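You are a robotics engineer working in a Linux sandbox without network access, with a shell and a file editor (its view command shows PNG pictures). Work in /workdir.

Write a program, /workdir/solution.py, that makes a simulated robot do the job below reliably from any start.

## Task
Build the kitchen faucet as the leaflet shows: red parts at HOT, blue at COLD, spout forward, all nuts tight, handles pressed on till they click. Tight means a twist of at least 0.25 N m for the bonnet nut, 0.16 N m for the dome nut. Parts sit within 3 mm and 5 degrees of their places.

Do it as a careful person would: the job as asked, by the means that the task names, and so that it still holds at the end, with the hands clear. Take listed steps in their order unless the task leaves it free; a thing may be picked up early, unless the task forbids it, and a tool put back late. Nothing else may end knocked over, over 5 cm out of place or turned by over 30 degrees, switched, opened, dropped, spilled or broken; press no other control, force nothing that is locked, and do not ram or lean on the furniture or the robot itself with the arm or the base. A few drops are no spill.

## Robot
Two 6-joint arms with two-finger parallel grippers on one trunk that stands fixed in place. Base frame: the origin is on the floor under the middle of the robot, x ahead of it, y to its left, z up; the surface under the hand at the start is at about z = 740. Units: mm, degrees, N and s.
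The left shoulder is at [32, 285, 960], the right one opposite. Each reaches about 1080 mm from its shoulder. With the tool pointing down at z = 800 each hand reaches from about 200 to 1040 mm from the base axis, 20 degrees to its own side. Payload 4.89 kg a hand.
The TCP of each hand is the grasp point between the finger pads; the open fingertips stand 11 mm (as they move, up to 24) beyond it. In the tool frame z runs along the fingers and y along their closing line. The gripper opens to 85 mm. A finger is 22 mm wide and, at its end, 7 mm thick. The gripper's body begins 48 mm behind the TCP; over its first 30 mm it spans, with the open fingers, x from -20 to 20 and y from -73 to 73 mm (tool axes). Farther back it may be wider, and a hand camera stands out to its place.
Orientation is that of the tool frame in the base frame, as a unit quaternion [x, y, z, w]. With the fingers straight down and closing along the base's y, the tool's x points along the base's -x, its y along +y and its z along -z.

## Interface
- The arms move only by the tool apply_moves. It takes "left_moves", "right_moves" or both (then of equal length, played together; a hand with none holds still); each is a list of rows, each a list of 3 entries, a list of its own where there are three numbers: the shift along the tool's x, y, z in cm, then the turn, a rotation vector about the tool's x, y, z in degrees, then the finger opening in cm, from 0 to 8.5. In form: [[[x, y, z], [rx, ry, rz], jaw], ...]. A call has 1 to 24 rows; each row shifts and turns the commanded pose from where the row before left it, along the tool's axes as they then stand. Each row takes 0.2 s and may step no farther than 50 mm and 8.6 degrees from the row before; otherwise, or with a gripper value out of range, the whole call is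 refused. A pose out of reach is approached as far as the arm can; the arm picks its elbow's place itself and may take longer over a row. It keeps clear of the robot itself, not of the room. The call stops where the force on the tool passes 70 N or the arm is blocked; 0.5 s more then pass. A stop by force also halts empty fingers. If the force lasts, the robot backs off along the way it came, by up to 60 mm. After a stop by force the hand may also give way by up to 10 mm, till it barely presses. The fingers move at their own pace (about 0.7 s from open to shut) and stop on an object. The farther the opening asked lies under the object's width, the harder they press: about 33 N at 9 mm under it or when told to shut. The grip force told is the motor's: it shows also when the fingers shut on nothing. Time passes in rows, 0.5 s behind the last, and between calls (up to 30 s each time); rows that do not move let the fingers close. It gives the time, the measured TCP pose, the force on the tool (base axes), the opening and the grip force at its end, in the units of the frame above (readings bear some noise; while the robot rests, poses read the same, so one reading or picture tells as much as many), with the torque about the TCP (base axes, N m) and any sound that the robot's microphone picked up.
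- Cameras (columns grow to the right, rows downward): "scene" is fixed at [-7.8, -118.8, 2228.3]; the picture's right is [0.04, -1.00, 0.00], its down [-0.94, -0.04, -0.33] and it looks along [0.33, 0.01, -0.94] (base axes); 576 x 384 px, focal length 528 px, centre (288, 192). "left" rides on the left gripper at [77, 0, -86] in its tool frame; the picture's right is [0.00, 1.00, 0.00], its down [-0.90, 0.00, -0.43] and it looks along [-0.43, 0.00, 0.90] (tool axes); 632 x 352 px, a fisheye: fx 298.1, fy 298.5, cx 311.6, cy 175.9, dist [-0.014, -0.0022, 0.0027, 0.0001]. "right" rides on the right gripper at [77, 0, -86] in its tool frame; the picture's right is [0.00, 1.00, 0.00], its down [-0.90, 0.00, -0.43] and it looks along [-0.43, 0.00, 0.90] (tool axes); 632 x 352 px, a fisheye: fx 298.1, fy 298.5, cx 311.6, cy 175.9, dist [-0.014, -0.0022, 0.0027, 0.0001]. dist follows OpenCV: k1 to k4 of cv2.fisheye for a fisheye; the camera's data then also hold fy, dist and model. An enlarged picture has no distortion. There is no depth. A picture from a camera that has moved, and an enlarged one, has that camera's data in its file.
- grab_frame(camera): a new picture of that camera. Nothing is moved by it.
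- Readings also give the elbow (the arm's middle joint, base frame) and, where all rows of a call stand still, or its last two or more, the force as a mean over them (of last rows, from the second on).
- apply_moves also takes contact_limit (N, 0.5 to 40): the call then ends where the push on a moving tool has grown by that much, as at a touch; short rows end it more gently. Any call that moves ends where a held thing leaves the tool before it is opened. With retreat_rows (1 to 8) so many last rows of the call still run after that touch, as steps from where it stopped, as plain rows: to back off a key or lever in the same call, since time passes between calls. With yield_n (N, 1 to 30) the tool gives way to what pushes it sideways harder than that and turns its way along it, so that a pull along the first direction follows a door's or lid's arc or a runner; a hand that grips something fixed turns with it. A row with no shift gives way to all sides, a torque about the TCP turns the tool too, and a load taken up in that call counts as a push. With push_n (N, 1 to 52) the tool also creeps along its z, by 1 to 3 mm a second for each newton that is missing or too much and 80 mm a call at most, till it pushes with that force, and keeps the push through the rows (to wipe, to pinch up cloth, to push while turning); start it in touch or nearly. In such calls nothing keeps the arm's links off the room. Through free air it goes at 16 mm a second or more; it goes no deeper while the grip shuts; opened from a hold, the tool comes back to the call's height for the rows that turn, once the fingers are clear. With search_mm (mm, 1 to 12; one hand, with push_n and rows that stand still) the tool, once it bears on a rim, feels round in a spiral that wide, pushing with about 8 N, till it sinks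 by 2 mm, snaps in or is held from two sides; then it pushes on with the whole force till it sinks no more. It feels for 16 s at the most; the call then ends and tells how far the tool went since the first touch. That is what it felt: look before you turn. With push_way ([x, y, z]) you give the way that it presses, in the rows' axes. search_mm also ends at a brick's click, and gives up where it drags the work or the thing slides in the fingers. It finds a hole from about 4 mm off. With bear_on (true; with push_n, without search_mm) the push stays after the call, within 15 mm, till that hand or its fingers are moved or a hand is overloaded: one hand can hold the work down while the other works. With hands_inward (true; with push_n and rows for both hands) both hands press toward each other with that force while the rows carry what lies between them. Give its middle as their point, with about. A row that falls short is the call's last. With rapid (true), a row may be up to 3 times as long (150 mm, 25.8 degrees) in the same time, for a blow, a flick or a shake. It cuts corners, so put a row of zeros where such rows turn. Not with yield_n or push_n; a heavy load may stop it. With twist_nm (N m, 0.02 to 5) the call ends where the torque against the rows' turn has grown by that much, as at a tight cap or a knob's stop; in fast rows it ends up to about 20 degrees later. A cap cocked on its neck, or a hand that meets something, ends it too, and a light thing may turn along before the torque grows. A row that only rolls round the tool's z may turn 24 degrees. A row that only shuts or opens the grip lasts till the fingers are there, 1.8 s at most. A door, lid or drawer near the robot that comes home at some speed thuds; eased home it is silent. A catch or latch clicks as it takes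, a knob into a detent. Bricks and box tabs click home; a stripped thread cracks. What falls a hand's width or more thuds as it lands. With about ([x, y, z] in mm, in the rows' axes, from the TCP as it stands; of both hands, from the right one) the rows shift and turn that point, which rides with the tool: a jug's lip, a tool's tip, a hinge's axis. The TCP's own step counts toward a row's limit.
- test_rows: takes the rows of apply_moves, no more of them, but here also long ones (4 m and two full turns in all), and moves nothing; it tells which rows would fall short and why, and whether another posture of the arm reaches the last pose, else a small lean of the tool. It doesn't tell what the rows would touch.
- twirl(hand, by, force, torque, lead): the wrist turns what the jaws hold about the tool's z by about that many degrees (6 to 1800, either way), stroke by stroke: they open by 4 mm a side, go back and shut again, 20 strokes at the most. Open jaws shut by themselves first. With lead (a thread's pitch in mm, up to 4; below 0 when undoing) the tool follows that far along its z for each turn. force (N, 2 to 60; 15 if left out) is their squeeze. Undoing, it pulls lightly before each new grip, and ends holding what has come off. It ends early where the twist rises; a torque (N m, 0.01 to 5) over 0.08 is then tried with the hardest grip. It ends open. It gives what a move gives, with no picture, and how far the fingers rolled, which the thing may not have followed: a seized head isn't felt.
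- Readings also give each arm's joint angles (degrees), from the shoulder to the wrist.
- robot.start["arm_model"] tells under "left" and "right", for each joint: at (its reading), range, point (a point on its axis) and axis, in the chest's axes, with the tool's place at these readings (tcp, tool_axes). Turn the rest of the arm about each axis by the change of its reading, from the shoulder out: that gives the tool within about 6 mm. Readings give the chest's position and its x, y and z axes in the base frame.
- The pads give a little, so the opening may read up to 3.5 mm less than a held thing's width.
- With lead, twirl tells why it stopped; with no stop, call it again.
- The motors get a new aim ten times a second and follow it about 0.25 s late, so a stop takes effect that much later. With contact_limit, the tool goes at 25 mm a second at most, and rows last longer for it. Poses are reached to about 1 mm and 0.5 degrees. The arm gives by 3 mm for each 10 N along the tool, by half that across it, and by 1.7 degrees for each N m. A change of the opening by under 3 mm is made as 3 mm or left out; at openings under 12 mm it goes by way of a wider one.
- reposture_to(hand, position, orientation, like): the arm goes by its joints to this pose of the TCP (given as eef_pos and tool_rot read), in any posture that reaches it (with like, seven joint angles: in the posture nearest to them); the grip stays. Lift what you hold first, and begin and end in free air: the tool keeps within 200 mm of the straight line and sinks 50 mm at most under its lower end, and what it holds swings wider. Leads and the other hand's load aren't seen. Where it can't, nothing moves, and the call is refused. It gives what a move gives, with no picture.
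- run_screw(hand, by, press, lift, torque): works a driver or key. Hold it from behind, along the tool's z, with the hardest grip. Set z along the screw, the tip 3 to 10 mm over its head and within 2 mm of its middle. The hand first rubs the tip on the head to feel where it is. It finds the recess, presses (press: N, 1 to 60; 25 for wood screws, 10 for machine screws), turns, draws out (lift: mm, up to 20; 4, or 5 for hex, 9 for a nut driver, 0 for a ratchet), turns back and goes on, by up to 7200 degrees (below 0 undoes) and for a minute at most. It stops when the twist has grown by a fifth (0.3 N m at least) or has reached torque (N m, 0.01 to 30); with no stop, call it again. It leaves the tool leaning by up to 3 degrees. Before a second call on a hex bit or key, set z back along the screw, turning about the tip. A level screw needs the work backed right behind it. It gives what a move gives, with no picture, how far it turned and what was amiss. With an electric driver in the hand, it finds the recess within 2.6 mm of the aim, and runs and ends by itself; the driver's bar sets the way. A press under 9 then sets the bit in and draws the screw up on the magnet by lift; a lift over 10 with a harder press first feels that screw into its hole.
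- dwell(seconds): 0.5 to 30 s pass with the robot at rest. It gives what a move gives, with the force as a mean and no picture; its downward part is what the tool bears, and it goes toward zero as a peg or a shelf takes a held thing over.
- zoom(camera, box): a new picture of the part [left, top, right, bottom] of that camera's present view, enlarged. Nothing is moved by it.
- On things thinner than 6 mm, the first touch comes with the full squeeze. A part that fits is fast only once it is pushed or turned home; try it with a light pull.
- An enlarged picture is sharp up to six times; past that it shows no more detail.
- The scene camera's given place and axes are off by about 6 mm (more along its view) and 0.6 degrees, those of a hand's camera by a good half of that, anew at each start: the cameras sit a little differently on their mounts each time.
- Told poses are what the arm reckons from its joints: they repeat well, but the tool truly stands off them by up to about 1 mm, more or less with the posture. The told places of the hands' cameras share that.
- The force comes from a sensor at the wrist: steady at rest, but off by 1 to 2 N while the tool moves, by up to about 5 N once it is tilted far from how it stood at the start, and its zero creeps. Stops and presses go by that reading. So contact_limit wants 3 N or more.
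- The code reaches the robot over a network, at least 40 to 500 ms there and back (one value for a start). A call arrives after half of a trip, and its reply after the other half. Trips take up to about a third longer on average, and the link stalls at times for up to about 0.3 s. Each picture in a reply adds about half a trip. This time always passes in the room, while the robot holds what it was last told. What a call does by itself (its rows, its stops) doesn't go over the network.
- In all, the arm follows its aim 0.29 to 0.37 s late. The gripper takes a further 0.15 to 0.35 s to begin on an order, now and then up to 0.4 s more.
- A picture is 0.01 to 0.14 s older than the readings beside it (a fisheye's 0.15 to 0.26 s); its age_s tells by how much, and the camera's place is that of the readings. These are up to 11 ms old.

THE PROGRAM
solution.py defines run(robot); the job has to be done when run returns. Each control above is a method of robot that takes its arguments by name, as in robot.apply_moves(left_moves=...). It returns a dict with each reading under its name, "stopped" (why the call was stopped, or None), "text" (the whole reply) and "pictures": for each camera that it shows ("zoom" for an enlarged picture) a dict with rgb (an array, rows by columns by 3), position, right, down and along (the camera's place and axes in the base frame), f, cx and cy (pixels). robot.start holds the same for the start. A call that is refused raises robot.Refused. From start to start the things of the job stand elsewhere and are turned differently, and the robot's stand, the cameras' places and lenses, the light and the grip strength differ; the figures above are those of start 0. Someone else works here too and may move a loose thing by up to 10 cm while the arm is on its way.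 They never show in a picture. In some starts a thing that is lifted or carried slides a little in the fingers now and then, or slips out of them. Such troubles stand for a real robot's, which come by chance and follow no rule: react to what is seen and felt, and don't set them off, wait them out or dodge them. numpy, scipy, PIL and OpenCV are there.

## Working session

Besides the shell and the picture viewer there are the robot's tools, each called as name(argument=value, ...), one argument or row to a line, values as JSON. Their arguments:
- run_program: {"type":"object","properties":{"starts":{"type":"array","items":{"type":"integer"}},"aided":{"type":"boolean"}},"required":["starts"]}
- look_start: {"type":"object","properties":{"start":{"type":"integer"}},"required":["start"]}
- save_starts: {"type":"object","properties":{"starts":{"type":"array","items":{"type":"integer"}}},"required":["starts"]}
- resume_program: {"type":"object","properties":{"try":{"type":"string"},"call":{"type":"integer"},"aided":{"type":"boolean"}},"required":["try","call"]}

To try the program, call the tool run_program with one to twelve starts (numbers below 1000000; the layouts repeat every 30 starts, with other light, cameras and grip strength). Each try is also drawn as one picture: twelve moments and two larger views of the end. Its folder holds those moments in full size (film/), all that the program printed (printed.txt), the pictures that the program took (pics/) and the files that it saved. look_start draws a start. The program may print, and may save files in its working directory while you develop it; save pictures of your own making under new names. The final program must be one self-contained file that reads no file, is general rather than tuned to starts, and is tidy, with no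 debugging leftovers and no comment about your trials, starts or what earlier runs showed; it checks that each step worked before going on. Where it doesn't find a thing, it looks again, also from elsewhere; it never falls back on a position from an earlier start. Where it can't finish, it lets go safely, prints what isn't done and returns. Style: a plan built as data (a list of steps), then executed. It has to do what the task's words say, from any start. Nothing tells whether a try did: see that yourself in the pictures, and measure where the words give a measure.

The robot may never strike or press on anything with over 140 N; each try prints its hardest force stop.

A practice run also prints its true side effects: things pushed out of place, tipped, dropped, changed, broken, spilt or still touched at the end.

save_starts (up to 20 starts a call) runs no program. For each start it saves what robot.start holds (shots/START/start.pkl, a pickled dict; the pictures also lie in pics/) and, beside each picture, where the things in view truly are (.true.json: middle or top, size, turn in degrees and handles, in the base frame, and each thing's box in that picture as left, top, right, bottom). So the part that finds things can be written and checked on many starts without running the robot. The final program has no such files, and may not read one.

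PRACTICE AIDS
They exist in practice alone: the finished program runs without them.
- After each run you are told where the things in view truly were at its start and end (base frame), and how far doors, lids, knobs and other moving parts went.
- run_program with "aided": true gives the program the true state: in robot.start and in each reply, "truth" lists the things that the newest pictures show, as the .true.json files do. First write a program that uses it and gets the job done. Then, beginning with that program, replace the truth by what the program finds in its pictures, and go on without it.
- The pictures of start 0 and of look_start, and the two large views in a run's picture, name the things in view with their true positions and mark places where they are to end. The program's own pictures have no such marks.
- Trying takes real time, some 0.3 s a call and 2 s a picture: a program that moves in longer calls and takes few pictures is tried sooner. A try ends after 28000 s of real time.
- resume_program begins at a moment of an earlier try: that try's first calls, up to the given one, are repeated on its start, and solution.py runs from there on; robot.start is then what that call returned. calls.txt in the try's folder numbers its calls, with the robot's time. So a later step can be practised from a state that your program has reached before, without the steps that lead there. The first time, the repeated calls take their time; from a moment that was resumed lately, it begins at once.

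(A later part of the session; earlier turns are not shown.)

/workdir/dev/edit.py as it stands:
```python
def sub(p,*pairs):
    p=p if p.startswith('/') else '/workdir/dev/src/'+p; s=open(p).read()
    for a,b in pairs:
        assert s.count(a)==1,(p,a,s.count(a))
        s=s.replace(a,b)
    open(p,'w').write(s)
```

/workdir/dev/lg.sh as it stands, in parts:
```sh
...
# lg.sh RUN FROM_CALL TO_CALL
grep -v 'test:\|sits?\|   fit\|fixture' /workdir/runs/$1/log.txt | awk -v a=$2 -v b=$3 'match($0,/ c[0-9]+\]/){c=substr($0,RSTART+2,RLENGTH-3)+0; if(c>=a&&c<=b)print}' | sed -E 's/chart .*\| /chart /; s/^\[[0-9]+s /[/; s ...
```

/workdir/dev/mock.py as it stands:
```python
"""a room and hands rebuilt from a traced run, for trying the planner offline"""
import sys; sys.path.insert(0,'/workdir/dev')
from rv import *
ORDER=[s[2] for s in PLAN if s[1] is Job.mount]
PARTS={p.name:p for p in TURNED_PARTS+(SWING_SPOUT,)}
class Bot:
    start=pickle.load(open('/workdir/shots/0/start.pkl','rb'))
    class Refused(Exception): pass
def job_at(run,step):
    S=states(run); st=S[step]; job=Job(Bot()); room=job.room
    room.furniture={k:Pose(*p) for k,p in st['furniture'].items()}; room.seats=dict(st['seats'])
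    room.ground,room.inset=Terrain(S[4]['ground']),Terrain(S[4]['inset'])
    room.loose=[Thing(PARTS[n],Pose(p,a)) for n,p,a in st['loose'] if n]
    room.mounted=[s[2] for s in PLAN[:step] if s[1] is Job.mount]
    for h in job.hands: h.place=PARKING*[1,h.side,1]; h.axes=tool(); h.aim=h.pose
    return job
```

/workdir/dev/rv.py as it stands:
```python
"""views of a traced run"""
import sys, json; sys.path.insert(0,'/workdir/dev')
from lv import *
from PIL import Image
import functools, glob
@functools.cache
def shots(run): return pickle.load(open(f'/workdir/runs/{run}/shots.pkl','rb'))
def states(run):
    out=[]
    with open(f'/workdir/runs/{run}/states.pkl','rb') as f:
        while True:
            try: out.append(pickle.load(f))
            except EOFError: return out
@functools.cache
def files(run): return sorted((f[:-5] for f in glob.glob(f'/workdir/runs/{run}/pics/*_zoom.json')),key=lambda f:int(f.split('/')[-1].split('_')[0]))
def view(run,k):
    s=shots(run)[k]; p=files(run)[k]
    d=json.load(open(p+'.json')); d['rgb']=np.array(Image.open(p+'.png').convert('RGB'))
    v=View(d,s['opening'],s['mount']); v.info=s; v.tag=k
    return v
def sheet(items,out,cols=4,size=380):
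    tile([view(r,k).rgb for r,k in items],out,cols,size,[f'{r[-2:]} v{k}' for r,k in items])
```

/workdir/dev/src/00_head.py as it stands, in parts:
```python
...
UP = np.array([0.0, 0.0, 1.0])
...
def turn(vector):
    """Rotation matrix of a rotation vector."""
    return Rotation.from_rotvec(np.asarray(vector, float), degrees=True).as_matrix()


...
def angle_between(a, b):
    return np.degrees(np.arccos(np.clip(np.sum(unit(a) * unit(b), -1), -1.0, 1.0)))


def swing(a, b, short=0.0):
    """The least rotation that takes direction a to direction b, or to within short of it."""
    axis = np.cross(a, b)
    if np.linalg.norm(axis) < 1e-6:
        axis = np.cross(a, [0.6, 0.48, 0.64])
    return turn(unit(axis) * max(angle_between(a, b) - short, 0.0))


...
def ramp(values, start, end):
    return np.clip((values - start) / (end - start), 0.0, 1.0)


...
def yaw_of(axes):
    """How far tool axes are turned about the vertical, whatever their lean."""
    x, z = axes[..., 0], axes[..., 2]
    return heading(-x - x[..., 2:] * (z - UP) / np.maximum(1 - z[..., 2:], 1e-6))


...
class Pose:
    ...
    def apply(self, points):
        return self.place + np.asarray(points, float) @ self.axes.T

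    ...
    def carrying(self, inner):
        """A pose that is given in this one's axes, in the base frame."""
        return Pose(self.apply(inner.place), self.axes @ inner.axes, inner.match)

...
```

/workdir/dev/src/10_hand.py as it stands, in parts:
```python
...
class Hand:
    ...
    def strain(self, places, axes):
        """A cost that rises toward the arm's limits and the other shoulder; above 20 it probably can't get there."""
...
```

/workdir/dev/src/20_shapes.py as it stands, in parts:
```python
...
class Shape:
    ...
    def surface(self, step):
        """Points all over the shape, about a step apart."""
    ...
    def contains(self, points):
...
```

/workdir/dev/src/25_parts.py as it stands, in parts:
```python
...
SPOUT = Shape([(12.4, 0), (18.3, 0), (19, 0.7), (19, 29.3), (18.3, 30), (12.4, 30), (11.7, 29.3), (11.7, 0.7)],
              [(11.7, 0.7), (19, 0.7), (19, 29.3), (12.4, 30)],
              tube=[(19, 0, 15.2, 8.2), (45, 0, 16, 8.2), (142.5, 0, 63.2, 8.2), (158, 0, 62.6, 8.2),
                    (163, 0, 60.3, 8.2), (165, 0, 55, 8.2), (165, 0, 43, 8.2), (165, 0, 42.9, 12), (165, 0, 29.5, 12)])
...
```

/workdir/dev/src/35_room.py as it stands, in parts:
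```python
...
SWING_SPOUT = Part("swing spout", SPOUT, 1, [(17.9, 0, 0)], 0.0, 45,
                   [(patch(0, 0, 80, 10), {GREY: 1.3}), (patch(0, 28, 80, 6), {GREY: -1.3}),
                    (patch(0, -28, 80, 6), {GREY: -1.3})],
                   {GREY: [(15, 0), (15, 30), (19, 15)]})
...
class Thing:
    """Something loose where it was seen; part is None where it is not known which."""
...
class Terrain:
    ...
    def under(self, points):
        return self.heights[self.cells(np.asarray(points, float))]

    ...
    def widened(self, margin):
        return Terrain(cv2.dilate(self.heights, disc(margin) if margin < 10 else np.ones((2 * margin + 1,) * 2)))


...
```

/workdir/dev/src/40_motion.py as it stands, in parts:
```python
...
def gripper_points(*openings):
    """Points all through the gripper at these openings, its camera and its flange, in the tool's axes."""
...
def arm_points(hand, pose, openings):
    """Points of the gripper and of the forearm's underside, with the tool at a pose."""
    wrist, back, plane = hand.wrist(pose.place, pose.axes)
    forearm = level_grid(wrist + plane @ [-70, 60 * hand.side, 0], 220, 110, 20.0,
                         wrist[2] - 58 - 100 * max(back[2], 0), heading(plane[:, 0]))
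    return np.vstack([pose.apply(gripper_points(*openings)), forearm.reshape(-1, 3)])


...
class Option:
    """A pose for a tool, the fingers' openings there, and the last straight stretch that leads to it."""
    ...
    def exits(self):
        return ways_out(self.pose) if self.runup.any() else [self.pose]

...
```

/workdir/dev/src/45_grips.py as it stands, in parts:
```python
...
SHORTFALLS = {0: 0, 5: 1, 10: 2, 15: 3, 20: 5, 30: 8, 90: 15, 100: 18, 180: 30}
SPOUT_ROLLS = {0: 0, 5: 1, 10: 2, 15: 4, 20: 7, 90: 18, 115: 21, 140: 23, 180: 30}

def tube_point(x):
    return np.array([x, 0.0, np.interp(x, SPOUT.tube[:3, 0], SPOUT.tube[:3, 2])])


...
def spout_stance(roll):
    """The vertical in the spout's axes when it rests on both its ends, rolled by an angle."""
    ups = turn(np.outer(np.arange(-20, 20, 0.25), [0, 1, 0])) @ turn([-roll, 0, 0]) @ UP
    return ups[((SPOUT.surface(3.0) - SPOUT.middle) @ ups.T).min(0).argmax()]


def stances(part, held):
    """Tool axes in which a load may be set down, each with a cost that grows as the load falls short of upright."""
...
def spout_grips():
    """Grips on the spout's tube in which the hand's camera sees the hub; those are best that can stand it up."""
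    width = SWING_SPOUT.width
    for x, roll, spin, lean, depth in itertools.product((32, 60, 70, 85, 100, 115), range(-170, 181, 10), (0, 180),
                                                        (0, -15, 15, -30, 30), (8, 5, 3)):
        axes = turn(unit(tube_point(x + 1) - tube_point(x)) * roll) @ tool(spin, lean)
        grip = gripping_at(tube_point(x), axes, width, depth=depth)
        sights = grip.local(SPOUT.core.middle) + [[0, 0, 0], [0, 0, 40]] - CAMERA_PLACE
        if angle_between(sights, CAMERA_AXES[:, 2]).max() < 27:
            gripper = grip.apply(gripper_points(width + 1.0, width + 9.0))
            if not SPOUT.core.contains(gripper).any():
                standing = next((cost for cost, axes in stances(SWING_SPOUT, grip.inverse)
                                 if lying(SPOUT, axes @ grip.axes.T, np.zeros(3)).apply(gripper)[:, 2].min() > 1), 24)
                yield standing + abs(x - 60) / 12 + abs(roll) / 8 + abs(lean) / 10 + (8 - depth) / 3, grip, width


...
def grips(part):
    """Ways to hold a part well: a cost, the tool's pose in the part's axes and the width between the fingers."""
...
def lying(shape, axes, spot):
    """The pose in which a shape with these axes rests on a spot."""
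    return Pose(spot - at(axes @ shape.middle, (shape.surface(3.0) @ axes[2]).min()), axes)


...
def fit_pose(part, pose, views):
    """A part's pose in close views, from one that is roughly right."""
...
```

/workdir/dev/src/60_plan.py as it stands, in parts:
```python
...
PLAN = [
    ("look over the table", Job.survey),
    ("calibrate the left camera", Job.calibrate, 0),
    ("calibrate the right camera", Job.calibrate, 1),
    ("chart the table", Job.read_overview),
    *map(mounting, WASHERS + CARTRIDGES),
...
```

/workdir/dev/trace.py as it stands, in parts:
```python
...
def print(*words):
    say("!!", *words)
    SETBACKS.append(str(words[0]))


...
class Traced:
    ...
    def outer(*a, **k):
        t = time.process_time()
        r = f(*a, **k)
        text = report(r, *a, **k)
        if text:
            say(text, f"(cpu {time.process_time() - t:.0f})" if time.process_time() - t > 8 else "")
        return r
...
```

```bash
cd /workdir; grep -n "c7[0-6][0-9]\]\|c83[0-9]\]" runs/034_start54/log.txt | grep "test" | cut -c1-260 | head -20; cat > dev/t_up.py <<'E'
import sys; sys.path.insert(0,'/workdir/dev')
from mock import *
run='034_start54'
j=job_at(run,20); print(PLAN[20][0])
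S=shots(run)
k=[i for i,s in enumerate(S) if s['call']<=720][-2]
V=[view(run,k+i) for i in (0,1)]
best=None
for roll in (90,-90):
    g=lying(SPOUT,turn([roll,0,0]),np.array([466,-444,740.]))
    p=fit_pose(SWING_SPOUT,g,V); print(roll,p.match,p.place,p.axes[:,2])
    best=p if best is None or p.match>best.match else best
j.room.loose=[t for t in j.room.loose if t.part is not SWING_SPOUT]
thing=Thing(SWING_SPOUT,best); j.room.loose.append(thing)
terrain=j.room.terrain(thing)
layers=[(terrain.widened(m),w,c) for m,w,c in ((1,500.,1.),(4,7.,-1.5),(9,2.,-1.5))]
rows=[]
for cost,grip,width in grips(SWING_SPOUT):
    if best.axes[2]@grip.axis<-0.63 and cost<32:
        pose=best.carrying(grip)
        for hand in j.hands[1:]:
          for spare in (14,7):
            o=Option(cost+(14-spare)/4+8,hand,pose,(width+spare,width),40*pose.axis)
            st=max(hand.strain(p.place,p.axes) for p in [o.start]+o.exits[:2])
            pts=arm_points(hand,o.pose,o.openings); pts=np.vstack([pts-s*o.runup for s in (0,.3,1.)])
            d=[float(np.max(l.under(pts)-pts[:,2])) for l,w,c in layers]
            r=sum(w*ramp(x,c,c+4) for x,(l,w,c) in zip(d,layers))
            rows.append((round(float(o.cost+st+r),1),round(float(cost),1),round(float(st),1),round(float(r),1),np.round(d,1).tolist(),spare,grip.place.round().tolist(),round(float(angle_between(pose.axis,-UP))),round(float(yaw_of(pose.axes)))))
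rows.sort()
for r in rows[:14]: print(r)
print()
for r in sorted(rows,key=lambda r:r[1])[:30]: print(r)
E
python3 dev/t_up.py
```

```text
mount the swing spout at POST
90 0.9589160492591284 [ 378.19 -439.52  756.14] [ 0.4  -0.92 -0.01]
-90 0.028498937981400546 [ 398.44 -466.68  759.38] [0.05 0.99 0.1 ]
(38.8, 30.8, 0.0, 0.0, [-2.2, -2.2, -2.2], 14, [32.0, 20.0, 23.0], 21, -158)
(38.8, 30.8, 0.0, 0.0, [-2.2, -2.2, -2.2], 14, [32.0, 20.0, 23.0], 21, 22)
(38.9, 30.9, 0.0, 0.0, [-2.8, -2.8, -2.8], 14, [68.0, 19.0, 27.0], 30, -2)
(39.1, 30.3, 0.0, 0.8, [-1.1, -1.1, -1.1], 14, [32.0, 16.0, 18.0], 12, -158)
(39.1, 30.3, 0.0, 0.8, [-1.1, -1.1, -1.1], 14, [32.0, 16.0, 18.0], 12, 22)
(39.2, 30.2, 0.0, 0.9, [-1.1, -1.1, -1.1], 14, [68.0, 17.0, 27.0], 30, -2)
(39.2, 31.2, 0.0, 0.0, [-2.9, -2.9, -2.9], 14, [62.0, 21.0, 28.0], 17, -2)
(39.3, 31.3, 0.0, 0.0, [-4.1, -4.1, -4.1], 14, [32.0, 19.0, 19.0], 12, -158)
(39.3, 31.3, 0.0, 0.0, [-4.1, -4.1, -4.1], 14, [32.0, 19.0, 19.0], 12, 22)
(39.4, 31.4, 0.0, 0.0, [-1.9, -1.9, -1.9], 14, [55.0, 20.0, 29.0], 19, -4)
(39.6, 30.5, 0.0, 1.1, [-1.0, -1.0, -1.0], 14, [62.0, 19.0, 28.0], 17, -2)
(39.6, 31.6, 0.0, 0.0, [-4.3, -4.3, -4.3], 14, [33.0, 16.0, 16.0], 6, -158)
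(39.6, 31.6, 0.0, 0.0, [-4.3, -4.3, -4.3], 14, [33.0, 16.0, 16.0], 6, 22)
(39.8, 31.8, 0.0, 0.0, [-3.4, -3.4, -3.4], 14, [63.0, 19.0, 25.0], 15, -2)

(526.0, 9.0, 0.0, 509.0, [12.1, 12.1, 12.1], 14, [67.0, 14.0, 44.0], 51, 1)
(527.8, 9.0, 0.0, 509.0, [9.7, 9.7, 9.7], 7, [67.0, 14.0, 44.0], 51, 1)
(526.3, 9.3, 0.0, 509.0, [12.9, 12.9, 12.9], 14, [88.0, 13.0, 49.0], 48, -174)
(526.3, 9.3, 0.0, 509.0, [13.3, 13.3, 13.3], 14, [67.0, 12.0, 43.0], 51, 1)
(526.3, 9.3, 0.0, 509.0, [14.9, 14.9, 14.9], 14, [87.0, 11.0, 47.0], 48, -174)
(526.3, 9.3, 0.0, 509.0, [15.2, 15.2, 15.2], 14, [67.0, 10.0, 41.0], 51, 1)
(528.1, 9.3, 0.0, 509.0, [11.0, 11.0, 11.0], 7, [67.0, 12.0, 43.0], 51, 1)
(528.1, 9.3, 0.0, 509.0, [11.0, 11.0, 11.0], 7, [88.0, 13.0, 49.0], 48, -174)
(528.1, 9.3, 0.0, 509.0, [12.9, 12.9, 12.9], 7, [67.0, 10.0, 41.0], 51, 1)
(528.1, 9.3, 0.0, 509.0, [13.0, 13.0, 13.0], 7, [87.0, 11.0, 47.0], 48, -174)
(526.5, 9.5, 0.0, 509.0, [12.5, 12.5, 12.5], 14, [57.0, 12.0, 38.0], 51, 1)
(528.2, 9.5, 0.0, 509.0, [10.2, 10.2, 10.2], 7, [57.0, 12.0, 38.0], 51, 1)
(526.6, 9.6, 0.0, 509.0, [16.0, 16.0, 16.0], 14, [102.0, 11.0, 54.0], 48, -174)
(528.3, 9.6, 0.0, 509.0, [14.2, 14.2, 14.2], 7, [102.0, 11.0, 54.0], 48, -174)
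(526.8, 9.8, 0.0, 509.0, [10.3, 10.3, 10.3], 14, [73.0, 15.0, 43.0], 48, -174)
(526.8, 9.8, 0.0, 509.0, [10.3, 10.3, 10.3], 14, [73.0, 15.0, 43.0], 48, 6)
(528.5, 9.8, 0.0, 509.0, [8.5, 8.5, 8.5], 7, [73.0, 15.0, 43.0], 48, -174)
(528.5, 9.8, 0.0, 509.0, [8.5, 8.5, 8.5], 7, [73.0, 15.0, 43.0], 48, 6)
(527.0, 10.0, 0.0, 509.0, [11.5, 11.5, 11.5], 14, [88.0, 15.0, 51.0], 48, -174)
(528.8, 10.0, 0.0, 509.0, [9.7, 9.7, 9.7], 7, [88.0, 15.0, 51.0], 48, -174)
(527.1, 10.1, 0.0, 509.0, [11.7, 11.7, 11.7], 14, [73.0, 13.0, 42.0], 48, -174)
(527.1, 10.1, 0.0, 509.0, [11.7, 11.7, 11.7], 14, [73.0, 13.0, 42.0], 48, 6)
(528.8, 10.1, 0.0, 509.0, [9.8, 9.8, 9.8], 7, [73.0, 13.0, 42.0], 48, -174)
(528.8, 10.1, 0.0, 509.0, [9.8, 9.8, 9.8], 7, [73.0, 13.0, 42.0], 48, 6)
(527.2, 10.2, 0.0, 509.0, [11.3, 11.3, 11.3], 14, [57.0, 14.0, 40.0], 51, 1)
(528.9, 10.2, 0.0, 509.0, [9.0, 9.0, 9.0], 7, [57.0, 14.0, 40.0], 51, 1)
(527.6, 10.6, 0.0, 509.0, [14.0, 14.0, 14.0], 14, [103.0, 13.0, 56.0], 48, -174)
(529.3, 10.6, 0.0, 509.0, [12.2, 12.2, 12.2], 7, [103.0, 13.0, 56.0], 48, -174)
(528.2, 11.2, 0.0, 509.0, [12.7, 12.7, 12.7], 14, [103.0, 15.0, 58.0], 48, -174)
(530.0, 11.2, 0.0, 509.0, [10.8, 10.8, 10.8], 7, [103.0, 15.0, 58.0], 48, -174)
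```

```bash
cd /workdir; for r in 034_start51 034_start25 034_start26 034_start28 034_start50 034_start29; do echo $r; awk '/== mount the swing spout/{f=1} f&&/seat \[/{exit} f' runs/$r/log.txt | grep "inspect\|straddle\|grasp\|set down" | sed -E 's/^\[[0-9]+s /[/; s/\. +/ /g; s/ +/ /g' | cut -c1-150; done; cat >> dev/t_up.py <<'E'
print()
for r in sorted([r for r in rows if r[1]<26],key=lambda r:r[4][0])[:20]: print(r)
E
python3 dev/t_up.py | tail -20; grep -n "def finger_boxes" -A22 dev/src/*.py | cut -d- -f3-
```

```text
034_start51
[c529] inspect [ 746.3 -422.4 758.8] tilt 88.6 m 0.98 true [676.0, -474.0, 755.0] tilt 90 (cpu 11)
[c533] straddle right [ 746.4 -422.3 758.7] tilt 90.2 m 0.97 tool [ 720.2 -457.5 772.5] yaw 15 tilt 39 jaw 25 v156 
[c535] grasp open 17.9 held [-31.1 9.9 30.9] m 0.51 slant 52 able ['left', 'right'] (cpu 17)
[c540] set down [ 738.6 -494.1 747.2] tilt 22.7 m 0.51 tool tilt 33 yaw 20 
[c546] inspect [ 740.2 -493.7 742.6] tilt 12.1 m 1.15 true [660.0, -524.0, 766.0] tilt 12 (cpu 10)
[c552] straddle right [ 739.6 -493.6 743.4] tilt 12.2 m 1.17 tool [ 677.8 -516.9 770.1] yaw -158 tilt 12 jaw 32 v160 
[c554] grasp open 17.9 held [59.5 -0.1 40 ] m 0.88 slant 1 able ['left', 'right'] (cpu 11)
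034_start25
[c516] inspect [ 829.3 -590.4 741.7] tilt 12.5 m 0.20 true [815.0, -511.0, 755.0] tilt 97 (cpu 11)
[c560] inspect [ 818 -596.6 763.9] tilt 95.1 m 0.61 true [815.0, -511.0, 755.0] tilt 97 (cpu 10)
[c564] straddle right [ 818.2 -596.9 763 ] tilt 95.3 m 0.61 tool [ 818.6 -510.6 773.9] yaw -85 tilt 38 jaw 25 v165 
[c566] grasp open 18.0 held [-69.8 4.7 53.6] m 0.24 slant 62 able ['left', 'right'] (cpu 36)
[c571] set down [ 551.7 -438.3 748.4] tilt 22.9 m 0.24 tool tilt 48 yaw -100 
[c577] inspect [ 548.2 -437.2 744 ] tilt 9.6 m 0.95 true [526.0, -356.0, 766.0] tilt 12 (cpu 11)
[c582] straddle right [ 547.8 -437.5 743.3] tilt 9.5 m 1.00 tool [ 531.2 -374.4 772.6] yaw 105 tilt 9 jaw 32 v169 
[c584] grasp open 18.0 held [59 -0.2 39.6] m 0.83 slant 0 able ['left', 'right'] (cpu 12)
034_start26
[c526] inspect [ 850.7 -404.8 745.1] tilt 11.6 m 1.04 true [813.0, -335.0, 781.0] tilt 13 (cpu 11)
[c531] straddle right [ 850.7 -404.8 744.8] tilt 11.8 m 1.04 tool [ 819.2 -353 783.8] yaw 113 tilt 11 jaw 32 v151 
[c533] grasp open 17.8 held [60 0.2 39.7] m 0.62 slant 1 able ['left', 'right'] (cpu 17)
034_start28
[c656] inspect [ 557.2 -180.5 743.1] tilt 11.0 m 0.89 true [567.0, -265.0, 766.0] tilt 12 (cpu 11)
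[c661] straddle right [ 557.1 -181 743.7] tilt 11.2 m 0.93 tool [ 564.8 -247.2 772 ] yaw -85 tilt 11 jaw 32 v191 
[c663] grasp open 18.1 held [60.3 -0.1 39.8] m 0.82 slant 0 able ['left', 'right'] (cpu 16)
034_start50
[c528] inspect [ 492.2 -563.4 743.4] tilt 11.5 m 1.12 true [476.0, -480.0, 766.0] tilt 12 (cpu 11)
[c532] straddle right [ 492.1 -563.2 743.2] tilt 11.0 m 1.13 tool [ 478.2 -498.4 771.3] yaw 101 tilt 12 jaw 32 v152 
[c534] grasp open 18.0 held [59.3 0.8 40.6] m 0.92 slant 1 able ['left', 'right'] (cpu 16)
034_start29
[c619] inspect [ 432 -577 741.6] tilt 11.4 m 1.02 true [505.0, -534.0, 766.0] tilt 12 (cpu 11)
[c623] straddle right [ 431.8 -577 742.4] tilt 11.6 m 1.04 tool [ 499.3 -538.1 772.5] yaw 30 tilt 11 jaw 32 v175 
[c625] grasp open 18.1 held [70.6 -0.3 44.7] m 0.99 slant 0 able ['left', 'right'] (cpu 16)
(72.7, 20.0, 0.0, 43.0, [1.3, 1.3, 1.3], 7, [64.0, 19.0, 37.0], 29, -4)
(99.4, 23.4, 1.3, 64.9, [1.5, 1.5, 1.5], 7, [92.0, 19.0, 42.0], 31, 180)
(111.4, 23.4, 1.3, 78.7, [1.6, 1.6, 1.6], 14, [92.0, 19.0, 42.0], 31, 180)
(215.0, 17.2, 0.0, 188.0, [2.4, 2.4, 2.4], 7, [32.0, 16.0, 29.0], 41, -159)
(215.0, 17.2, 0.0, 188.0, [2.4, 2.4, 2.4], 7, [32.0, 16.0, 29.0], 41, 21)
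(229.5, 20.0, 0.0, 201.5, [2.5, 2.5, 2.5], 14, [64.0, 19.0, 37.0], 29, -4)
(250.3, 24.7, 1.4, 214.6, [2.6, 2.6, 2.6], 7, [107.0, 19.0, 50.0], 31, 180)
(262.2, 24.7, 1.4, 228.2, [2.8, 2.8, 2.8], 14, [107.0, 19.0, 50.0], 31, 180)
(290.3, 17.7, 0.0, 262.9, [3.0, 3.0, 3.0], 7, [59.0, 18.0, 34.0], 32, 0)
(290.3, 17.7, 0.0, 262.9, [3.0, 3.0, 3.0], 7, [59.0, 18.0, 34.0], 32, 180)
(313.5, 17.9, 0.0, 285.8, [3.2, 3.2, 3.2], 7, [53.0, 16.0, 35.0], 39, -5)
(315.2, 22.7, 1.3, 281.4, [3.2, 3.2, 3.2], 7, [91.0, 17.0, 42.0], 31, 180)
(327.0, 22.7, 1.3, 294.9, [3.3, 3.3, 3.3], 14, [91.0, 17.0, 42.0], 31, 180)
(330.6, 18.2, 0.0, 302.6, [3.3, 3.3, 3.3], 7, [76.0, 18.0, 38.0], 35, 2)
(331.2, 18.2, 0.6, 302.6, [3.3, 3.3, 3.3], 7, [76.0, 18.0, 38.0], 35, -178)
(344.7, 25.4, 0.0, 309.5, [3.4, 3.4, 3.4], 7, [96.0, 16.0, 44.0], 46, 1)
(346.2, 25.4, 1.5, 309.5, [3.4, 3.4, 3.4], 7, [96.0, 16.0, 44.0], 46, -179)
(366.2, 25.4, 0.0, 332.8, [3.6, 3.6, 3.6], 14, [96.0, 16.0, 44.0], 46, 1)
(367.7, 25.4, 1.5, 332.8, [3.6, 3.6, 3.6], 14, [96.0, 16.0, 44.0], 46, -179)
(386.4, 15.5, 0.0, 361.1, [3.8, 3.8, 3.8], 7, [69.0, 18.0, 39.0], 32, 0)
dev/src/20_shapes.py:82:def finger_boxes(opening):
    """The gripper as boxes (low corner, high corner) in the tool's axes."""
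    tip, half = tip_length(opening), opening / 2
    right = [([-11.5, half, tip - 40], [11.5, half + 7.5, tip]),
             ([-11.5, half + 7, tip - 45], [11.5, half + 15.5, tip - 7]),
             ([-19.5, half + 4, -60], [19.5, min(half + 30, 73), tip - 36])]
    left = [([a[0], -b[1], a[2]], [b[0], -a[1], b[2]]) for a, b in right]
    return np.array(right + left + [([-38, -64, -110], [30, 64, -50])])


def shown_in(view, points, shape, margin=1.0):
    """Which points of a shape lie in the picture, and neither behind the gripper nor behind another thing."""
    pixels = view.project(points)
    shown = np.all((pixels > 3) & (pixels < np.array(view.rgb.shape[1::-1]) - 4), axis=-1)
    eye = (view.place - view.tool_place) @ view.tool_axes
    rays = (points - view.place) @ view.tool_axes
    rays = np.where(np.abs(rays) < 1e-6, 1e-6, rays)
    for low, high in finger_boxes(view.opening):
        a, b = (low - margin - eye) / rays, (high + margin - eye) / rays
        enter, leave = np.minimum(a, b).max(-1), np.maximum(a, b).min(-1)
        shown &= ~((enter < leave) & (enter < 1) & (leave > 0))
    for screen in view.screens:
        if screen.shape.core is not shape.core:
```

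```bash
cd /workdir; sed -n 1,81p dev/src/20_shapes.py; sed -n 105,330p dev/src/20_shapes.py; cat dev/src/25_parts.py | head -120
```

```text
# ---------------------------------------------------------------- shapes and their fit to pictures

def directions(count):
    """Unit vectors spread evenly over the sphere, from the top down."""
    z, angles = np.linspace(1, -1, count), 2.39996 * np.arange(count)
    return np.stack([np.sqrt(1 - z ** 2) * np.cos(angles), np.sqrt(1 - z ** 2) * np.sin(angles), z], -1)


class Shape:
    """A turned part.

    outline: its section as (radius, height), from the foot outward and up.
    circles: the sharp edges and colour borders that show in pictures.
    tube: points (x, y, z, radius) along a pipe that is joined to it; the core is the shape without it.
    blur: how far its edges may show off their places, as they do on a pipe that mirrors what is round it.
    """
    GRAIN = 0.1
    DEPTHS = np.concatenate([np.geomspace(0.4, 8, 10), np.arange(10.5, 60, 2.7)])

    def __init__(self, outline, circles, tube=(), spacing=2.0):
        self.outline = np.array(outline, float)
        self.circles, self.spacing = circles, spacing
        self.radius, self.height = self.outline.max(0)
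        section = np.zeros((int(self.height / self.GRAIN) + 3, int(self.radius / self.GRAIN) + 3), np.uint8)
        cv2.fillPoly(section, [np.round(self.outline / self.GRAIN + [0, 1]).astype(np.int32)], 1)
        self.section = cv2.erode(section, np.ones((5, 5))) > 0
        self.tube = np.array(tube, float).reshape(-1, 4)
        self.core, self.blur = (Shape(outline, circles), 1.2) if tube else (self, 0.0)
        self.skeleton = np.vstack([[0, 0, self.height / 2], subdivided(self.tube, 8.0)[:, :3]])
        self.middle = (self.skeleton.min(0) + self.skeleton.max(0)) / 2
        self.size = float(np.linalg.norm(self.surface(3.0) - self.middle, axis=-1).max())

    @functools.cache
    def surface(self, step):
        """Points all over the shape, about a step apart."""
        def turned(section):
            return circle_points(subdivided(np.array(section), step), int(2 * np.pi * np.max(section, 0)[0] / step))

        return np.vstack([turned([*self.outline, self.outline[0]])] + [
            a[:3] + turned([(a[3], 0), (b[3], np.linalg.norm((b - a)[:3]))]) @ swing(UP, (b - a)[:3]).T
            for a, b in zip(self.tube, self.tube[1:])])

    def contains(self, points):
        rows = np.clip(points[..., 2] / self.GRAIN + 1, 0, self.section.shape[0] - 1).astype(int)
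        columns = np.hypot(points[..., 0], points[..., 1]) / self.GRAIN
        inside = self.section[rows, np.minimum(columns, self.section.shape[1] - 1).astype(int)]
        for a, b in zip(self.tube, self.tube[1:]):
            share = np.clip((points - a[:3]) @ (b - a)[:3] / np.sum((b - a)[:3] ** 2), 0, 1)[..., None]
            nearest = a + share * (b - a)
            inside |= np.linalg.norm(points - nearest[..., :3], axis=-1) < nearest[..., 3] - 0.7
        return inside

    def hides(self, points, eye):
        sight = points[:, None] + unit(eye - points)[:, None] * self.DEPTHS[:, None]
        return self.contains(sight).any(1)

    def edges(self, eye):
        """Points and tangents of the edges that show from a place, all in the shape's axes."""
        points = [circle_points([(r, z)], max(16, int(2 * np.pi * r / self.spacing))) for r, z in self.circles]
        tangents = [unit(np.cross(UP, circle)) for circle in points]
        walls = [(np.array([0, 0, a[1], a[0]]), np.array([0, 0, b[1], b[0]]))
                 for a, b in zip(self.outline, self.outline[1:]) if b[1] - a[1] > 2.5 and a[0] == b[0]]
        for a, b in walls + list(zip(self.tube, self.tube[1:])):
            along = unit((b - a)[:3])
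            count = max(1, int(np.linalg.norm((b - a)[:3]) / self.spacing))
            core = a + (b - a) * ((np.arange(count) + 0.5) / count)[:, None]
            toward = eye - core[0, :3]
            toward -= along * (toward @ along)
            sine = core[:, 3:] / max(np.linalg.norm(toward), 1e-6)
            if sine.max() < 0.9:
                for way in (1, -1):
                    outward = sine * unit(toward) + way * np.sqrt(1 - sine ** 2) * np.cross(along, unit(toward))
                    points.append(core[:, :3] + core[:, 3:] * outward)
                    tangents.append(np.tile(along, (count, 1)))
        points, tangents = np.concatenate(points), np.concatenate(tangents)
        shown = ~self.hides(points, eye)
        return points[shown], tangents[shown]


            shown &= ~screen.shape.core.hides(screen.pose.local(points), screen.pose.local(view.place))
    return shown


def shown_edges(shape, pose, view):
    points, tangents = shape.edges(pose.local(view.place))
    points, tangents = pose.apply(points), tangents @ pose.axes.T
    shown = shown_in(view, points, shape)
    return points[shown], tangents[shown]


def edge_strength(change, grain):
    change = np.maximum(change - 1.5 * grain, 0)
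    return change / (change + 0.3)


def edge_profiles(shape, pose, views, offsets):
    """Edge strength across every shown edge point, and how each point moves with a twist of the pose."""
    strengths, slopes = [], []
    step = offsets[1] - offsets[0]
    for view in views:
        points, tangents = shown_edges(shape, pose, view)
        if not len(points):
            continue
        across = unit(np.cross(tangents, points - view.place))
        pixel = np.linalg.norm(pose.place - view.place) / view.focal
        image, grain = view.smoothed(0.8 * step / pixel)
        lines = points[:, None] + across[:, None] * offsets[:, None]
        colours = sum(sample(image, view.project(lines + shift * pixel * tangents[:, None]))
                      for shift in (-5.0, -2.5, 0.0, 2.5, 5.0)) / 5
        change = np.linalg.norm(np.gradient(colours, axis=1), axis=-1)
        strengths.append(edge_strength(change * max(1.0, pixel / step), grain * max(1.0, step / pixel)))
        slopes.append(np.hstack([across, np.cross(points - pose.place, across)]))
    if not strengths:
        return np.zeros((1, len(offsets))), np.zeros((1, 6))
    return np.concatenate(strengths), np.concatenate(slopes)


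@functools.lru_cache(4)
def edge_maps(view, shrink):
    """Edge strength in eight directions over a shrunk picture; smooth shading counts for nothing."""
    image, grain = view.smoothed(0.8 * shrink)
    down, right = np.gradient(cv2.resize(image, None, fx=1 / shrink, fy=1 / shrink), axis=(0, 1))
    changes = np.array([np.linalg.norm(right * np.cos(angle) + down * np.sin(angle), axis=-1)
                        for angle in np.float32(np.arange(8) * np.pi / 8)])
    strengths = edge_strength(changes - 0.5 * np.roll(changes, 4, 0), grain * shrink)
    return np.pad(strengths - ndimage.grey_opening(strengths, size=(1, 7, 7)), [(0, 0), (1, 1), (1, 1)])


def slides(shape, pose, views, count, reach, rise=0.0, ground=None):
    """The best few distinct shifts of a pose: level within reach, up or down within rise, or resting on a ground."""
    step = max(0.4, (reach + rise) / 16) if reach < 25 else 1.6
    shifts = level_grid([0, 0], reach, reach, step, 0.0).reshape(-1, 3)
    shifts = np.vstack([shifts + UP * z for z in np.linspace(-rise, rise, 2 * int(0.4 * rise / step) + 1)])
    if ground:
        points = pose.apply(shape.surface(4.0))
        points = points[::len(points) // 100 + 1]
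        shifts[:, 2] = np.max(ground.under(points + shifts[:, None]) - points[:, 2], 1)
    scores, total = np.zeros(len(shifts)), 0
    for view in views:
        points, tangents = (every[::len(every) // 150 + 1] for every in shown_edges(shape, pose, view))
        shrink = max(1, round(step * view.focal / np.linalg.norm(pose.place - view.place)))
        maps = edge_maps(view, shrink)
        ways = np.round(heading(view.project(points + tangents) - view.project(points)) / 22.5 + 4).astype(int) % 8
        pixels = (view.project(points + shifts[:, None]) + 0.5) / shrink + 1
        pixels = np.clip(pixels, 0, np.array(maps.shape[:0:-1]) - 1).astype(int)
        scores += maps[ways, pixels[..., 1], pixels[..., 0]].sum(1)
        total += len(points)
    found = []
    for _ in range(count):
        best = shifts[scores.argmax()]
        found.append(Pose(pose.place + best, pose.axes, float(scores.max()) / max(total, 1)))
        scores[np.linalg.norm(shifts - best, axis=1) < 2.5 * step] = 0
    return found


LEVEL = np.eye(6)[:2]
SHIFT = np.eye(6)[:3]
FREE = np.eye(6)


def refine(shape, pose, views, freedom=LEVEL, windows=(1.2, 0.8, 0.5, 0.35)):
    """Draws a pose onto the nearest edges, moving it only by the twists in freedom.

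    Its match is the share of the edge points that are met beyond chance, with all directions counting alike.
    """
    damping = np.diag(np.abs(freedom) @ [0.02, 0.02, 0.02, 20, 20, 20])
    pixel = min(np.linalg.norm(pose.place - view.place) / view.focal for view in views)
    for window in windows:
        window = max(window, 1.2 * pixel, shape.blur)
        offsets = np.linspace(-3 * window, 3 * window, 31)
        strengths, slopes = edge_profiles(shape, pose, views, offsets)
        peaks = strengths - ndimage.grey_opening(strengths, size=(1, 21))
        peaks *= strengths >= ndimage.maximum_filter1d(strengths, 3, axis=1)
        peaks[:, [0, -1]] = 0
        ways = np.round(heading(slopes) / 30).astype(int) % 6
        slopes, twist, rows = slopes @ freedom.T, np.zeros(len(freedom)), np.arange(len(peaks))
        for _ in range(8):
            pulls = peaks * np.exp(-0.5 * ((offsets - (slopes @ twist)[:, None]) / window) ** 2)
            best = pulls.argmax(1)
            before, on, after = (strengths[rows, np.clip(best + k, 0, 30)] for k in (-1, 0, 1))
            fraction = 0.5 * (after - before) / np.maximum(2 * on - before - after, 1e-6)
            targets = offsets[best] + np.clip(fraction, -0.5, 0.5) * (offsets[1] - offsets[0])
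            errors = targets - slopes @ twist
            weights = pulls[rows, best] / (1 + (2 * errors / window) ** 2)
            twist = np.linalg.solve(slopes.T * weights @ slopes + damping, slopes.T * weights @ targets)
        pose = pose.moved(twist @ freedom)
    met = (peaks[rows, best] > 0.2) & (np.abs(errors) < window)
    weights = 1 / np.maximum(np.bincount(ways)[ways], 4)
    pose.match = float(max(met @ weights / max(weights.sum(), 5.5) - 0.3 * shape.blur, 0) / (1 - 0.4 * shape.blur))
    return pose


def seek(shape, pose, views, reach, rise=0.0, freedom=LEVEL, windows=(1.2, 0.8, 0.5, 0.35)):
    """The best fit of a shape within reach of a pose."""
    guesses = slides(shape, pose, views, 3, reach, rise)
    return best_of(refine(shape, guess, views, freedom, windows) for guess in guesses)


# ---------------------------------------------------------------- the parts

WASHER = Shape([(3.9, 0), (9.7, 0), (9.7, 5.9), (3.9, 5.9)], [(3.9, 0), (9.7, 0), (9.7, 5.9), (3.9, 5.9)], spacing=1.2)
CARTRIDGE = Shape(
    [(0, 0), (8.5, 0), (10, 1.5), (10, 14), (13.5, 14), (13.5, 17), (7, 17), (7, 31), (6, 32), (4, 32), (4, 43.5),
     (2.8, 45), (0, 45)],
    [(10, 1.5), (13.5, 14), (13.5, 17), (7, 17), (7, 31), (6, 32), (2.8, 45)], spacing=1.5)
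BONNET = Shape([(16.6, 0), (19.5, 0), (19.5, 14), (18.5, 15), (8, 15), (8, 13.5), (15.1, 13.5), (15.1, 1.5)],
               [(19.5, 0), (19.5, 14), (18.5, 15), (8, 15), (8, 13.5), (16.6, 0), (15.1, 1.5)])
COVER = Shape(
    [(22.3, 0), (24.7, 0), (24.7, 31.5), (20.6, 35.5), (7.8, 35.5), (7.8, 31.6), (9, 30.4), (20.8, 30.4), (20.8, 1.5)],
    [(22.3, 0), (24.7, 0), (24.7, 31.5), (20.6, 35.5), (7.8, 35.5), (9, 30.4), (20.8, 1.5)])
HANDLE = Shape([(6.1, 0), (12, 0), (12, 6), (22.5, 6), (22.5, 22), (18, 26), (0, 26), (0, 13), (4.6, 13), (4.6, 1.5)],
               [(22.5, 6), (22.5, 11), (22.5, 17), (22.5, 22), (12, 26), (6.1, 0), (4.6, 1.5), (12, 0), (12, 6)])
RING = Shape([(11.7, 0), (18, 0), (18, 4), (11.7, 4)], [(11.7, 0), (18, 0), (18, 4), (11.7, 4)])
DOME = Shape([(11.2, 0), (18, 0), (18, 16), (14, 20.5), (8, 22.3), (0, 23), (0, 12), (9.7, 12), (9.7, 1.5)],
             [(18, 0), (18, 16), (11.2, 0), (9.7, 1.5)])
SPOUT = Shape([(12.4, 0), (18.3, 0), (19, 0.7), (19, 29.3), (18.3, 30), (12.4, 30), (11.7, 29.3), (11.7, 0.7)],
              [(11.7, 0.7), (19, 0.7), (19, 29.3), (12.4, 30)],
              tube=[(19, 0, 15.2, 8.2), (45, 0, 16, 8.2), (142.5, 0, 63.2, 8.2), (158, 0, 62.6, 8.2),
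                    (163, 0, 60.3, 8.2), (165, 0, 55, 8.2), (165, 0, 43, 8.2), (165, 0, 42.9, 12), (165, 0, 29.5, 12)])
VALVE = Shape([(0, 0), (14.8, 0), (14.8, 22.4), (13.5, 24), (11.8, 24), (10.6, 22.6), (10.6, 4), (0, 4)],
              [(14.8, 22.4), (13.5, 24), (11.8, 24), (10.6, 22.6)], spacing=1.5)
POST = Shape([(0, 0), (11, 0), (11, 36.5), (9.4, 37), (9.4, 46), (8, 48), (0, 48)], [(9.4, 46), (8, 48)], spacing=1.2)
```

```bash
cd /workdir; cat > dev/t_tip.py <<'E'
import sys; sys.path.insert(0,'/workdir/dev')
from mock import *
g=np.stack(np.meshgrid(np.arange(-20,180,1.),np.arange(-20,21,1.),np.arange(0,75,1.)),-1).reshape(-1,3)
ins=SPOUT.contains(g); print('uniform COM',g[ins].mean(0),'hub share',SPOUT.core.contains(g).sum()/ins.sum(),'middle',SPOUT.middle)
S=SPOUT.surface(1.5)
for com in (g[ins].mean(0),np.array([50,0,28.]),np.array([90,0,42.])):
    out=[]
    for roll in range(0,181,5):
        ups=turn(np.outer(np.arange(-25,25,0.1),[0,1,0]))@turn([-roll,0,0])@UP
        h=-((S-com)@ups.T).min(0)
        out.append(h.min())
    print(np.round(com),' '.join(f'{r}:{h:.1f}' for r,h in zip(range(0,181,5),out)))
for roll in (0,20,25,30,90,97):
    up=spout_stance(roll); p=lying(SPOUT,swing(up,UP),np.zeros(3))
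    print(roll,f'{p.tilt:.1f}',[round(float(p.apply(tube_point(x))[2]),1) for x in (32,60,70,85,100,115,140)],p.place[2].round(1),p.apply(SPOUT.middle)[2].round(1))
E
python3 dev/t_tip.py
```

```text
uniform COM [77.03  0.   30.87] hub share 0.3273029045643154 middle [82.5  0.  39.1]
[77.  0. 31.] 0:19.6 5:19.9 10:20.4 15:21.1 20:21.7 25:22.3 30:22.7 35:22.9 40:23.0 45:23.0 50:22.7 55:22.4 60:21.9 65:21.2 70:20.3 75:19.3 80:18.2 85:18.5 90:19.0 95:16.1 100:16.3 105:17.2 110:18.4 115:19.4 120:20.3 125:21.1 130:21.8 135:22.3 140:22.8 145:23.1 150:23.3 155:23.4 160:23.4 165:23.3 170:23.2 175:23.1 180:23.0
[50.  0. 28.] 0:21.8 5:22.0 10:22.6 15:23.3 20:23.9 25:24.5 30:24.9 35:25.1 40:25.1 45:25.1 50:24.8 55:24.4 60:23.8 65:23.0 70:22.0 75:20.9 80:19.6 85:19.3 90:19.0 95:17.3 100:17.6 105:18.2 110:19.0 115:19.6 120:20.1 125:20.5 130:20.8 135:20.9 140:20.9 145:20.9 150:20.7 155:20.5 160:20.1 165:19.7 170:19.4 175:19.1 180:19.0
[90.  0. 42.] 0:28.2 5:28.4 10:28.8 15:29.3 20:29.7 25:29.9 30:29.9 35:29.7 40:29.3 45:28.7 50:27.9 55:26.9 60:25.7 65:24.3 70:22.7 75:21.0 80:19.1 85:18.9 90:19.0 95:14.7 100:14.1 105:14.2 110:14.7 115:15.2 120:15.6 125:15.9 130:16.1 135:16.2 140:16.3 145:16.3 150:16.3 155:16.2 160:16.0 165:15.8 170:15.7 175:15.5 180:15.5
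0 10.5 [12.8, 15.3, 18.2, 22.6, 27.0, 31.4, 38.8] 3.3 26.7
20 22.7 [15.7, 17.8, 20.4, 24.4, 28.5, 32.5, 39.1] 7.1 28.3
25 27.3 [16.6, 18.5, 21.0, 24.8, 28.6, 32.4, 38.8] 8.4 28.6
30 31.9 [17.5, 19.2, 21.6, 25.1, 28.7, 32.3, 38.2] 9.8 28.7
90 90.0 [19.0, 19.0, 19.0, 19.0, 19.0, 19.0, 19.0] 19.0 19.0
97 96.8 [19.4, 17.6, 16.7, 15.4, 14.0, 12.7, 10.5] 22.3 15.0
```

```bash
cd /workdir; cp -r dev/src /tmp/src_bak11; cat > dev/t_up2.py <<'E'
import sys,time; sys.path.insert(0,'/workdir/dev')
from mock import *
T=time.process_time(); G=grips(SWING_SPOUT); print(len(G),'grips',round(time.process_time()-T,1),'s')
def standing(grip):
    gripper=grip.apply(gripper_points(18.9,26.9))
    for cost,axes in stances(SWING_SPOUT,grip.inverse):
        r=lying(SPOUT, axes @ grip.axes.T, np.zeros(3))
        if r.apply(gripper)[:, 2].min() > 1: return round(r.tilt),round(float(angle_between(axes[:,2],-UP))),round(float(r.apply(gripper)[:, 2].min()),1)
for name,axes in (('90',turn([0,2.4,0])@turn([90,0,0])),('97',turn([0,1.5,0])@turn([97,0,0])),('-90',turn([0,2.4,0])@turn([-90,0,0]))):
  for dz in (0,-1,-2,-3):
    p=lying(SPOUT,axes,np.array([0,0,dz*1.0]))
    rows=[]
    for cost,grip,width in G:
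        if p.axes[2]@grip.axis<-0.63 and cost<36:
            pose=p.carrying(grip)
            for spare in (14,7):
                d=-pose.apply(gripper_points(width+spare,width))[:,2].min()
                r=500*ramp(d,1,5)+9*ramp(d,-1.5,2.5)
                if r<40: rows.append((round(float(cost+r+(14-spare)/4),1),round(float(d),1),spare,grip))
    rows.sort(key=lambda r:r[0])
    print(name,dz,'mid z',p.apply(SPOUT.middle)[2].round(1),'|',' | '.join(f'{c} d{d} x{g.place[0]:.0f} {standing(g)}' for c,d,s,g in rows[:4]), 'n<28:',sum(r[0]<28 for r in rows))
E
python3 dev/t_up2.py
python3 - <<'E'
import sys; sys.path.insert(0,'/workdir/dev')
from edit import sub
sub('45_grips.py',('20: 7, 90: 18,','20: 6, 25: 8, 30: 11, 90: 18,'),
('''    for x, roll, spin, lean, depth in itertools.product((32, 60, 70, 85, 100, 115), range(-170, 181, 10), (0, 180),
                                                        (0, -15, 15, -30, 30), (8, 5, 3)):
''','''    for x, roll, spin, lean, depth in itertools.product((32, 60, 70, 85, 100, 115), [*range(-170, 181, 10), -65, 65],
                                                        (0, 180), (0, -15, 15, -30, 30), (8, 5, 3)):
'''))
E
python3 dev/t_up2.py
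```

```text
4177 grips 4.2 s
90 0 mid z 15.5 | 17.2 d-1.8 x69 (18, 43, 2.1) | 17.7 d-0.5 x69 (18, 43, 2.1) | 18.2 d-1.2 x63 (18, 39, 2.8) | 18.3 d-1.5 x76 (23, 48, 1.4) n<28: 59
90 -1 mid z 14.5 | 18.9 d-0.8 x69 (18, 43, 2.1) | 20.0 d0.5 x69 (18, 43, 2.1) | 20.1 d-1.0 x32 (23, 31, 1.2) | 20.1 d-1.0 x32 (23, 31, 1.2) n<28: 39
90 -2 mid z 13.5 | 21.1 d0.2 x69 (18, 43, 2.1) | 21.8 d-1.7 x64 (23, 43, 2.3) | 22.3 d-0.0 x32 (23, 31, 1.2) | 22.3 d-0.0 x32 (23, 31, 1.2) n<28: 24
90 -3 mid z 12.5 | 23.4 d-1.5 x92 (23, 57, 2.7) | 23.5 d-0.7 x64 (23, 43, 2.3) | 24.6 d1.0 x32 (23, 31, 1.2) | 24.6 d1.0 x32 (23, 31, 1.2) n<28: 13
97 0 mid z 15.5 | 18.7 d-0.8 x69 (18, 43, 2.1) | 19.0 d-1.6 x32 (23, 31, 1.2) | 19.0 d-1.6 x32 (23, 31, 1.2) | 19.4 d-1.7 x59 (23, 39, 1.8) n<28: 28
97 -1 mid z 14.5 | 21.0 d-0.6 x32 (23, 31, 1.2) | 21.0 d-0.6 x32 (23, 31, 1.2) | 21.0 d0.2 x69 (18, 43, 2.1) | 21.2 d-0.7 x59 (23, 39, 1.8) n<28: 18
97 -2 mid z 13.5 | 22.5 d-1.2 x64 (23, 43, 2.3) | 23.3 d0.4 x32 (23, 31, 1.2) | 23.3 d0.4 x32 (23, 31, 1.2) | 23.5 d0.3 x59 (23, 39, 1.8) n<28: 10
97 -3 mid z 12.5 | 24.8 d-0.2 x64 (23, 43, 2.3) | 28.7 d0.9 x92 (23, 57, 2.7) | 29.3 d0.3 x92 (23, 57, 2.7) | 30.1 d-1.7 x32 (90, 20, 7.2) n<28: 1
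-90 0 mid z 15.5 | 17.2 d-1.8 x69 (18, 43, 2.1) | 17.7 d-0.5 x69 (18, 43, 2.1) | 18.2 d-1.2 x63 (18, 39, 2.8) | 18.3 d-1.5 x76 (23, 48, 1.4) n<28: 59
-90 -1 mid z 14.5 | 18.9 d-0.8 x69 (18, 43, 2.1) | 20.0 d0.5 x69 (18, 43, 2.1) | 20.1 d-1.0 x32 (23, 31, 1.2) | 20.1 d-1.0 x32 (23, 31, 1.2) n<28: 39
-90 -2 mid z 13.5 | 21.1 d0.2 x69 (18, 43, 2.1) | 21.8 d-1.7 x64 (23, 43, 2.3) | 22.3 d-0.0 x32 (23, 31, 1.2) | 22.3 d-0.0 x32 (23, 31, 1.2) n<28: 24
-90 -3 mid z 12.5 | 23.4 d-1.5 x92 (23, 57, 2.7) | 23.5 d-0.7 x64 (23, 43, 2.3) | 24.6 d1.0 x32 (23, 31, 1.2) | 24.6 d1.0 x32 (23, 31, 1.2) n<28: 13
4389 grips 5.1 s
90 0 mid z 15.5 | 17.2 d-1.8 x69 (18, 43, 2.1) | 17.3 d-1.5 x76 (23, 48, 1.4) | 17.3 d-1.5 x76 (23, 48, 1.4) | 17.7 d-0.5 x69 (18, 43, 2.1) n<28: 175
90 -1 mid z 14.5 | 18.9 d-0.8 x69 (18, 43, 2.1) | 18.9 d-1.2 x70 (23, 43, 2.8) | 19.1 d-1.0 x32 (23, 31, 1.2) | 19.1 d-1.0 x32 (23, 31, 1.2) n<28: 132
90 -2 mid z 13.5 | 20.7 d-1.1 x70 (23, 43, 2.8) | 20.8 d-1.9 x70 (27, 43, 3.5) | 20.8 d-1.9 x70 (27, 43, 3.5) | 20.8 d-1.7 x64 (23, 43, 2.3) n<28: 92
90 -3 mid z 12.5 | 22.0 d-0.9 x70 (27, 43, 3.5) | 22.0 d-0.9 x70 (27, 43, 3.5) | 22.3 d-3.0 x65 (27, 47, 1.2) | 22.3 d-1.2 x65 (27, 43, 3.0) n<28: 69
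97 0 mid z 15.5 | 18.0 d-1.6 x32 (23, 31, 1.2) | 18.0 d-1.6 x32 (23, 31, 1.2) | 18.4 d-1.7 x59 (23, 39, 1.8) | 18.4 d-1.7 x59 (23, 39, 1.8) n<28: 121
97 -1 mid z 14.5 | 20.0 d-0.6 x32 (23, 31, 1.2) | 20.0 d-0.6 x32 (23, 31, 1.2) | 20.2 d-0.7 x59 (23, 39, 1.8) | 20.2 d-0.7 x59 (23, 39, 1.8) n<28: 92
97 -2 mid z 13.5 | 21.5 d-1.2 x64 (23, 43, 2.3) | 21.9 d-2.0 x54 (27, 38, 1.7) | 22.3 d0.4 x32 (23, 31, 1.2) | 22.3 d0.4 x32 (23, 31, 1.2) n<28: 68
97 -3 mid z 12.5 | 22.3 d-1.9 x65 (27, 47, 1.2) | 23.0 d-1.0 x54 (27, 38, 1.7) | 23.1 d-1.8 x32 (32, 36, 1.7) | 23.1 d-1.8 x32 (32, 36, 1.7) n<28: 44
-90 0 mid z 15.5 | 17.2 d-1.8 x69 (18, 43, 2.1) | 17.3 d-1.5 x76 (23, 48, 1.4) | 17.3 d-1.5 x76 (23, 48, 1.4) | 17.7 d-0.5 x69 (18, 43, 2.1) n<28: 175
-90 -1 mid z 14.5 | 18.9 d-0.8 x69 (18, 43, 2.1) | 18.9 d-1.2 x70 (23, 43, 2.8) | 19.1 d-1.0 x32 (23, 31, 1.2) | 19.1 d-1.0 x32 (23, 31, 1.2) n<28: 132
-90 -2 mid z 13.5 | 19.9 d-2.4 x60 (27, 43, 1.0) | 19.9 d-2.4 x60 (27, 43, 1.0) | 20.7 d-1.1 x70 (23, 43, 2.8) | 20.8 d-1.7 x64 (23, 43, 2.3) n<28: 92
-90 -3 mid z 12.5 | 20.3 d-1.4 x60 (27, 43, 1.0) | 20.3 d-1.4 x60 (27, 43, 1.0) | 21.7 d-2.0 x60 (27, 43, 1.0) | 21.7 d-2.0 x60 (27, 43, 1.0) n<28: 69
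```

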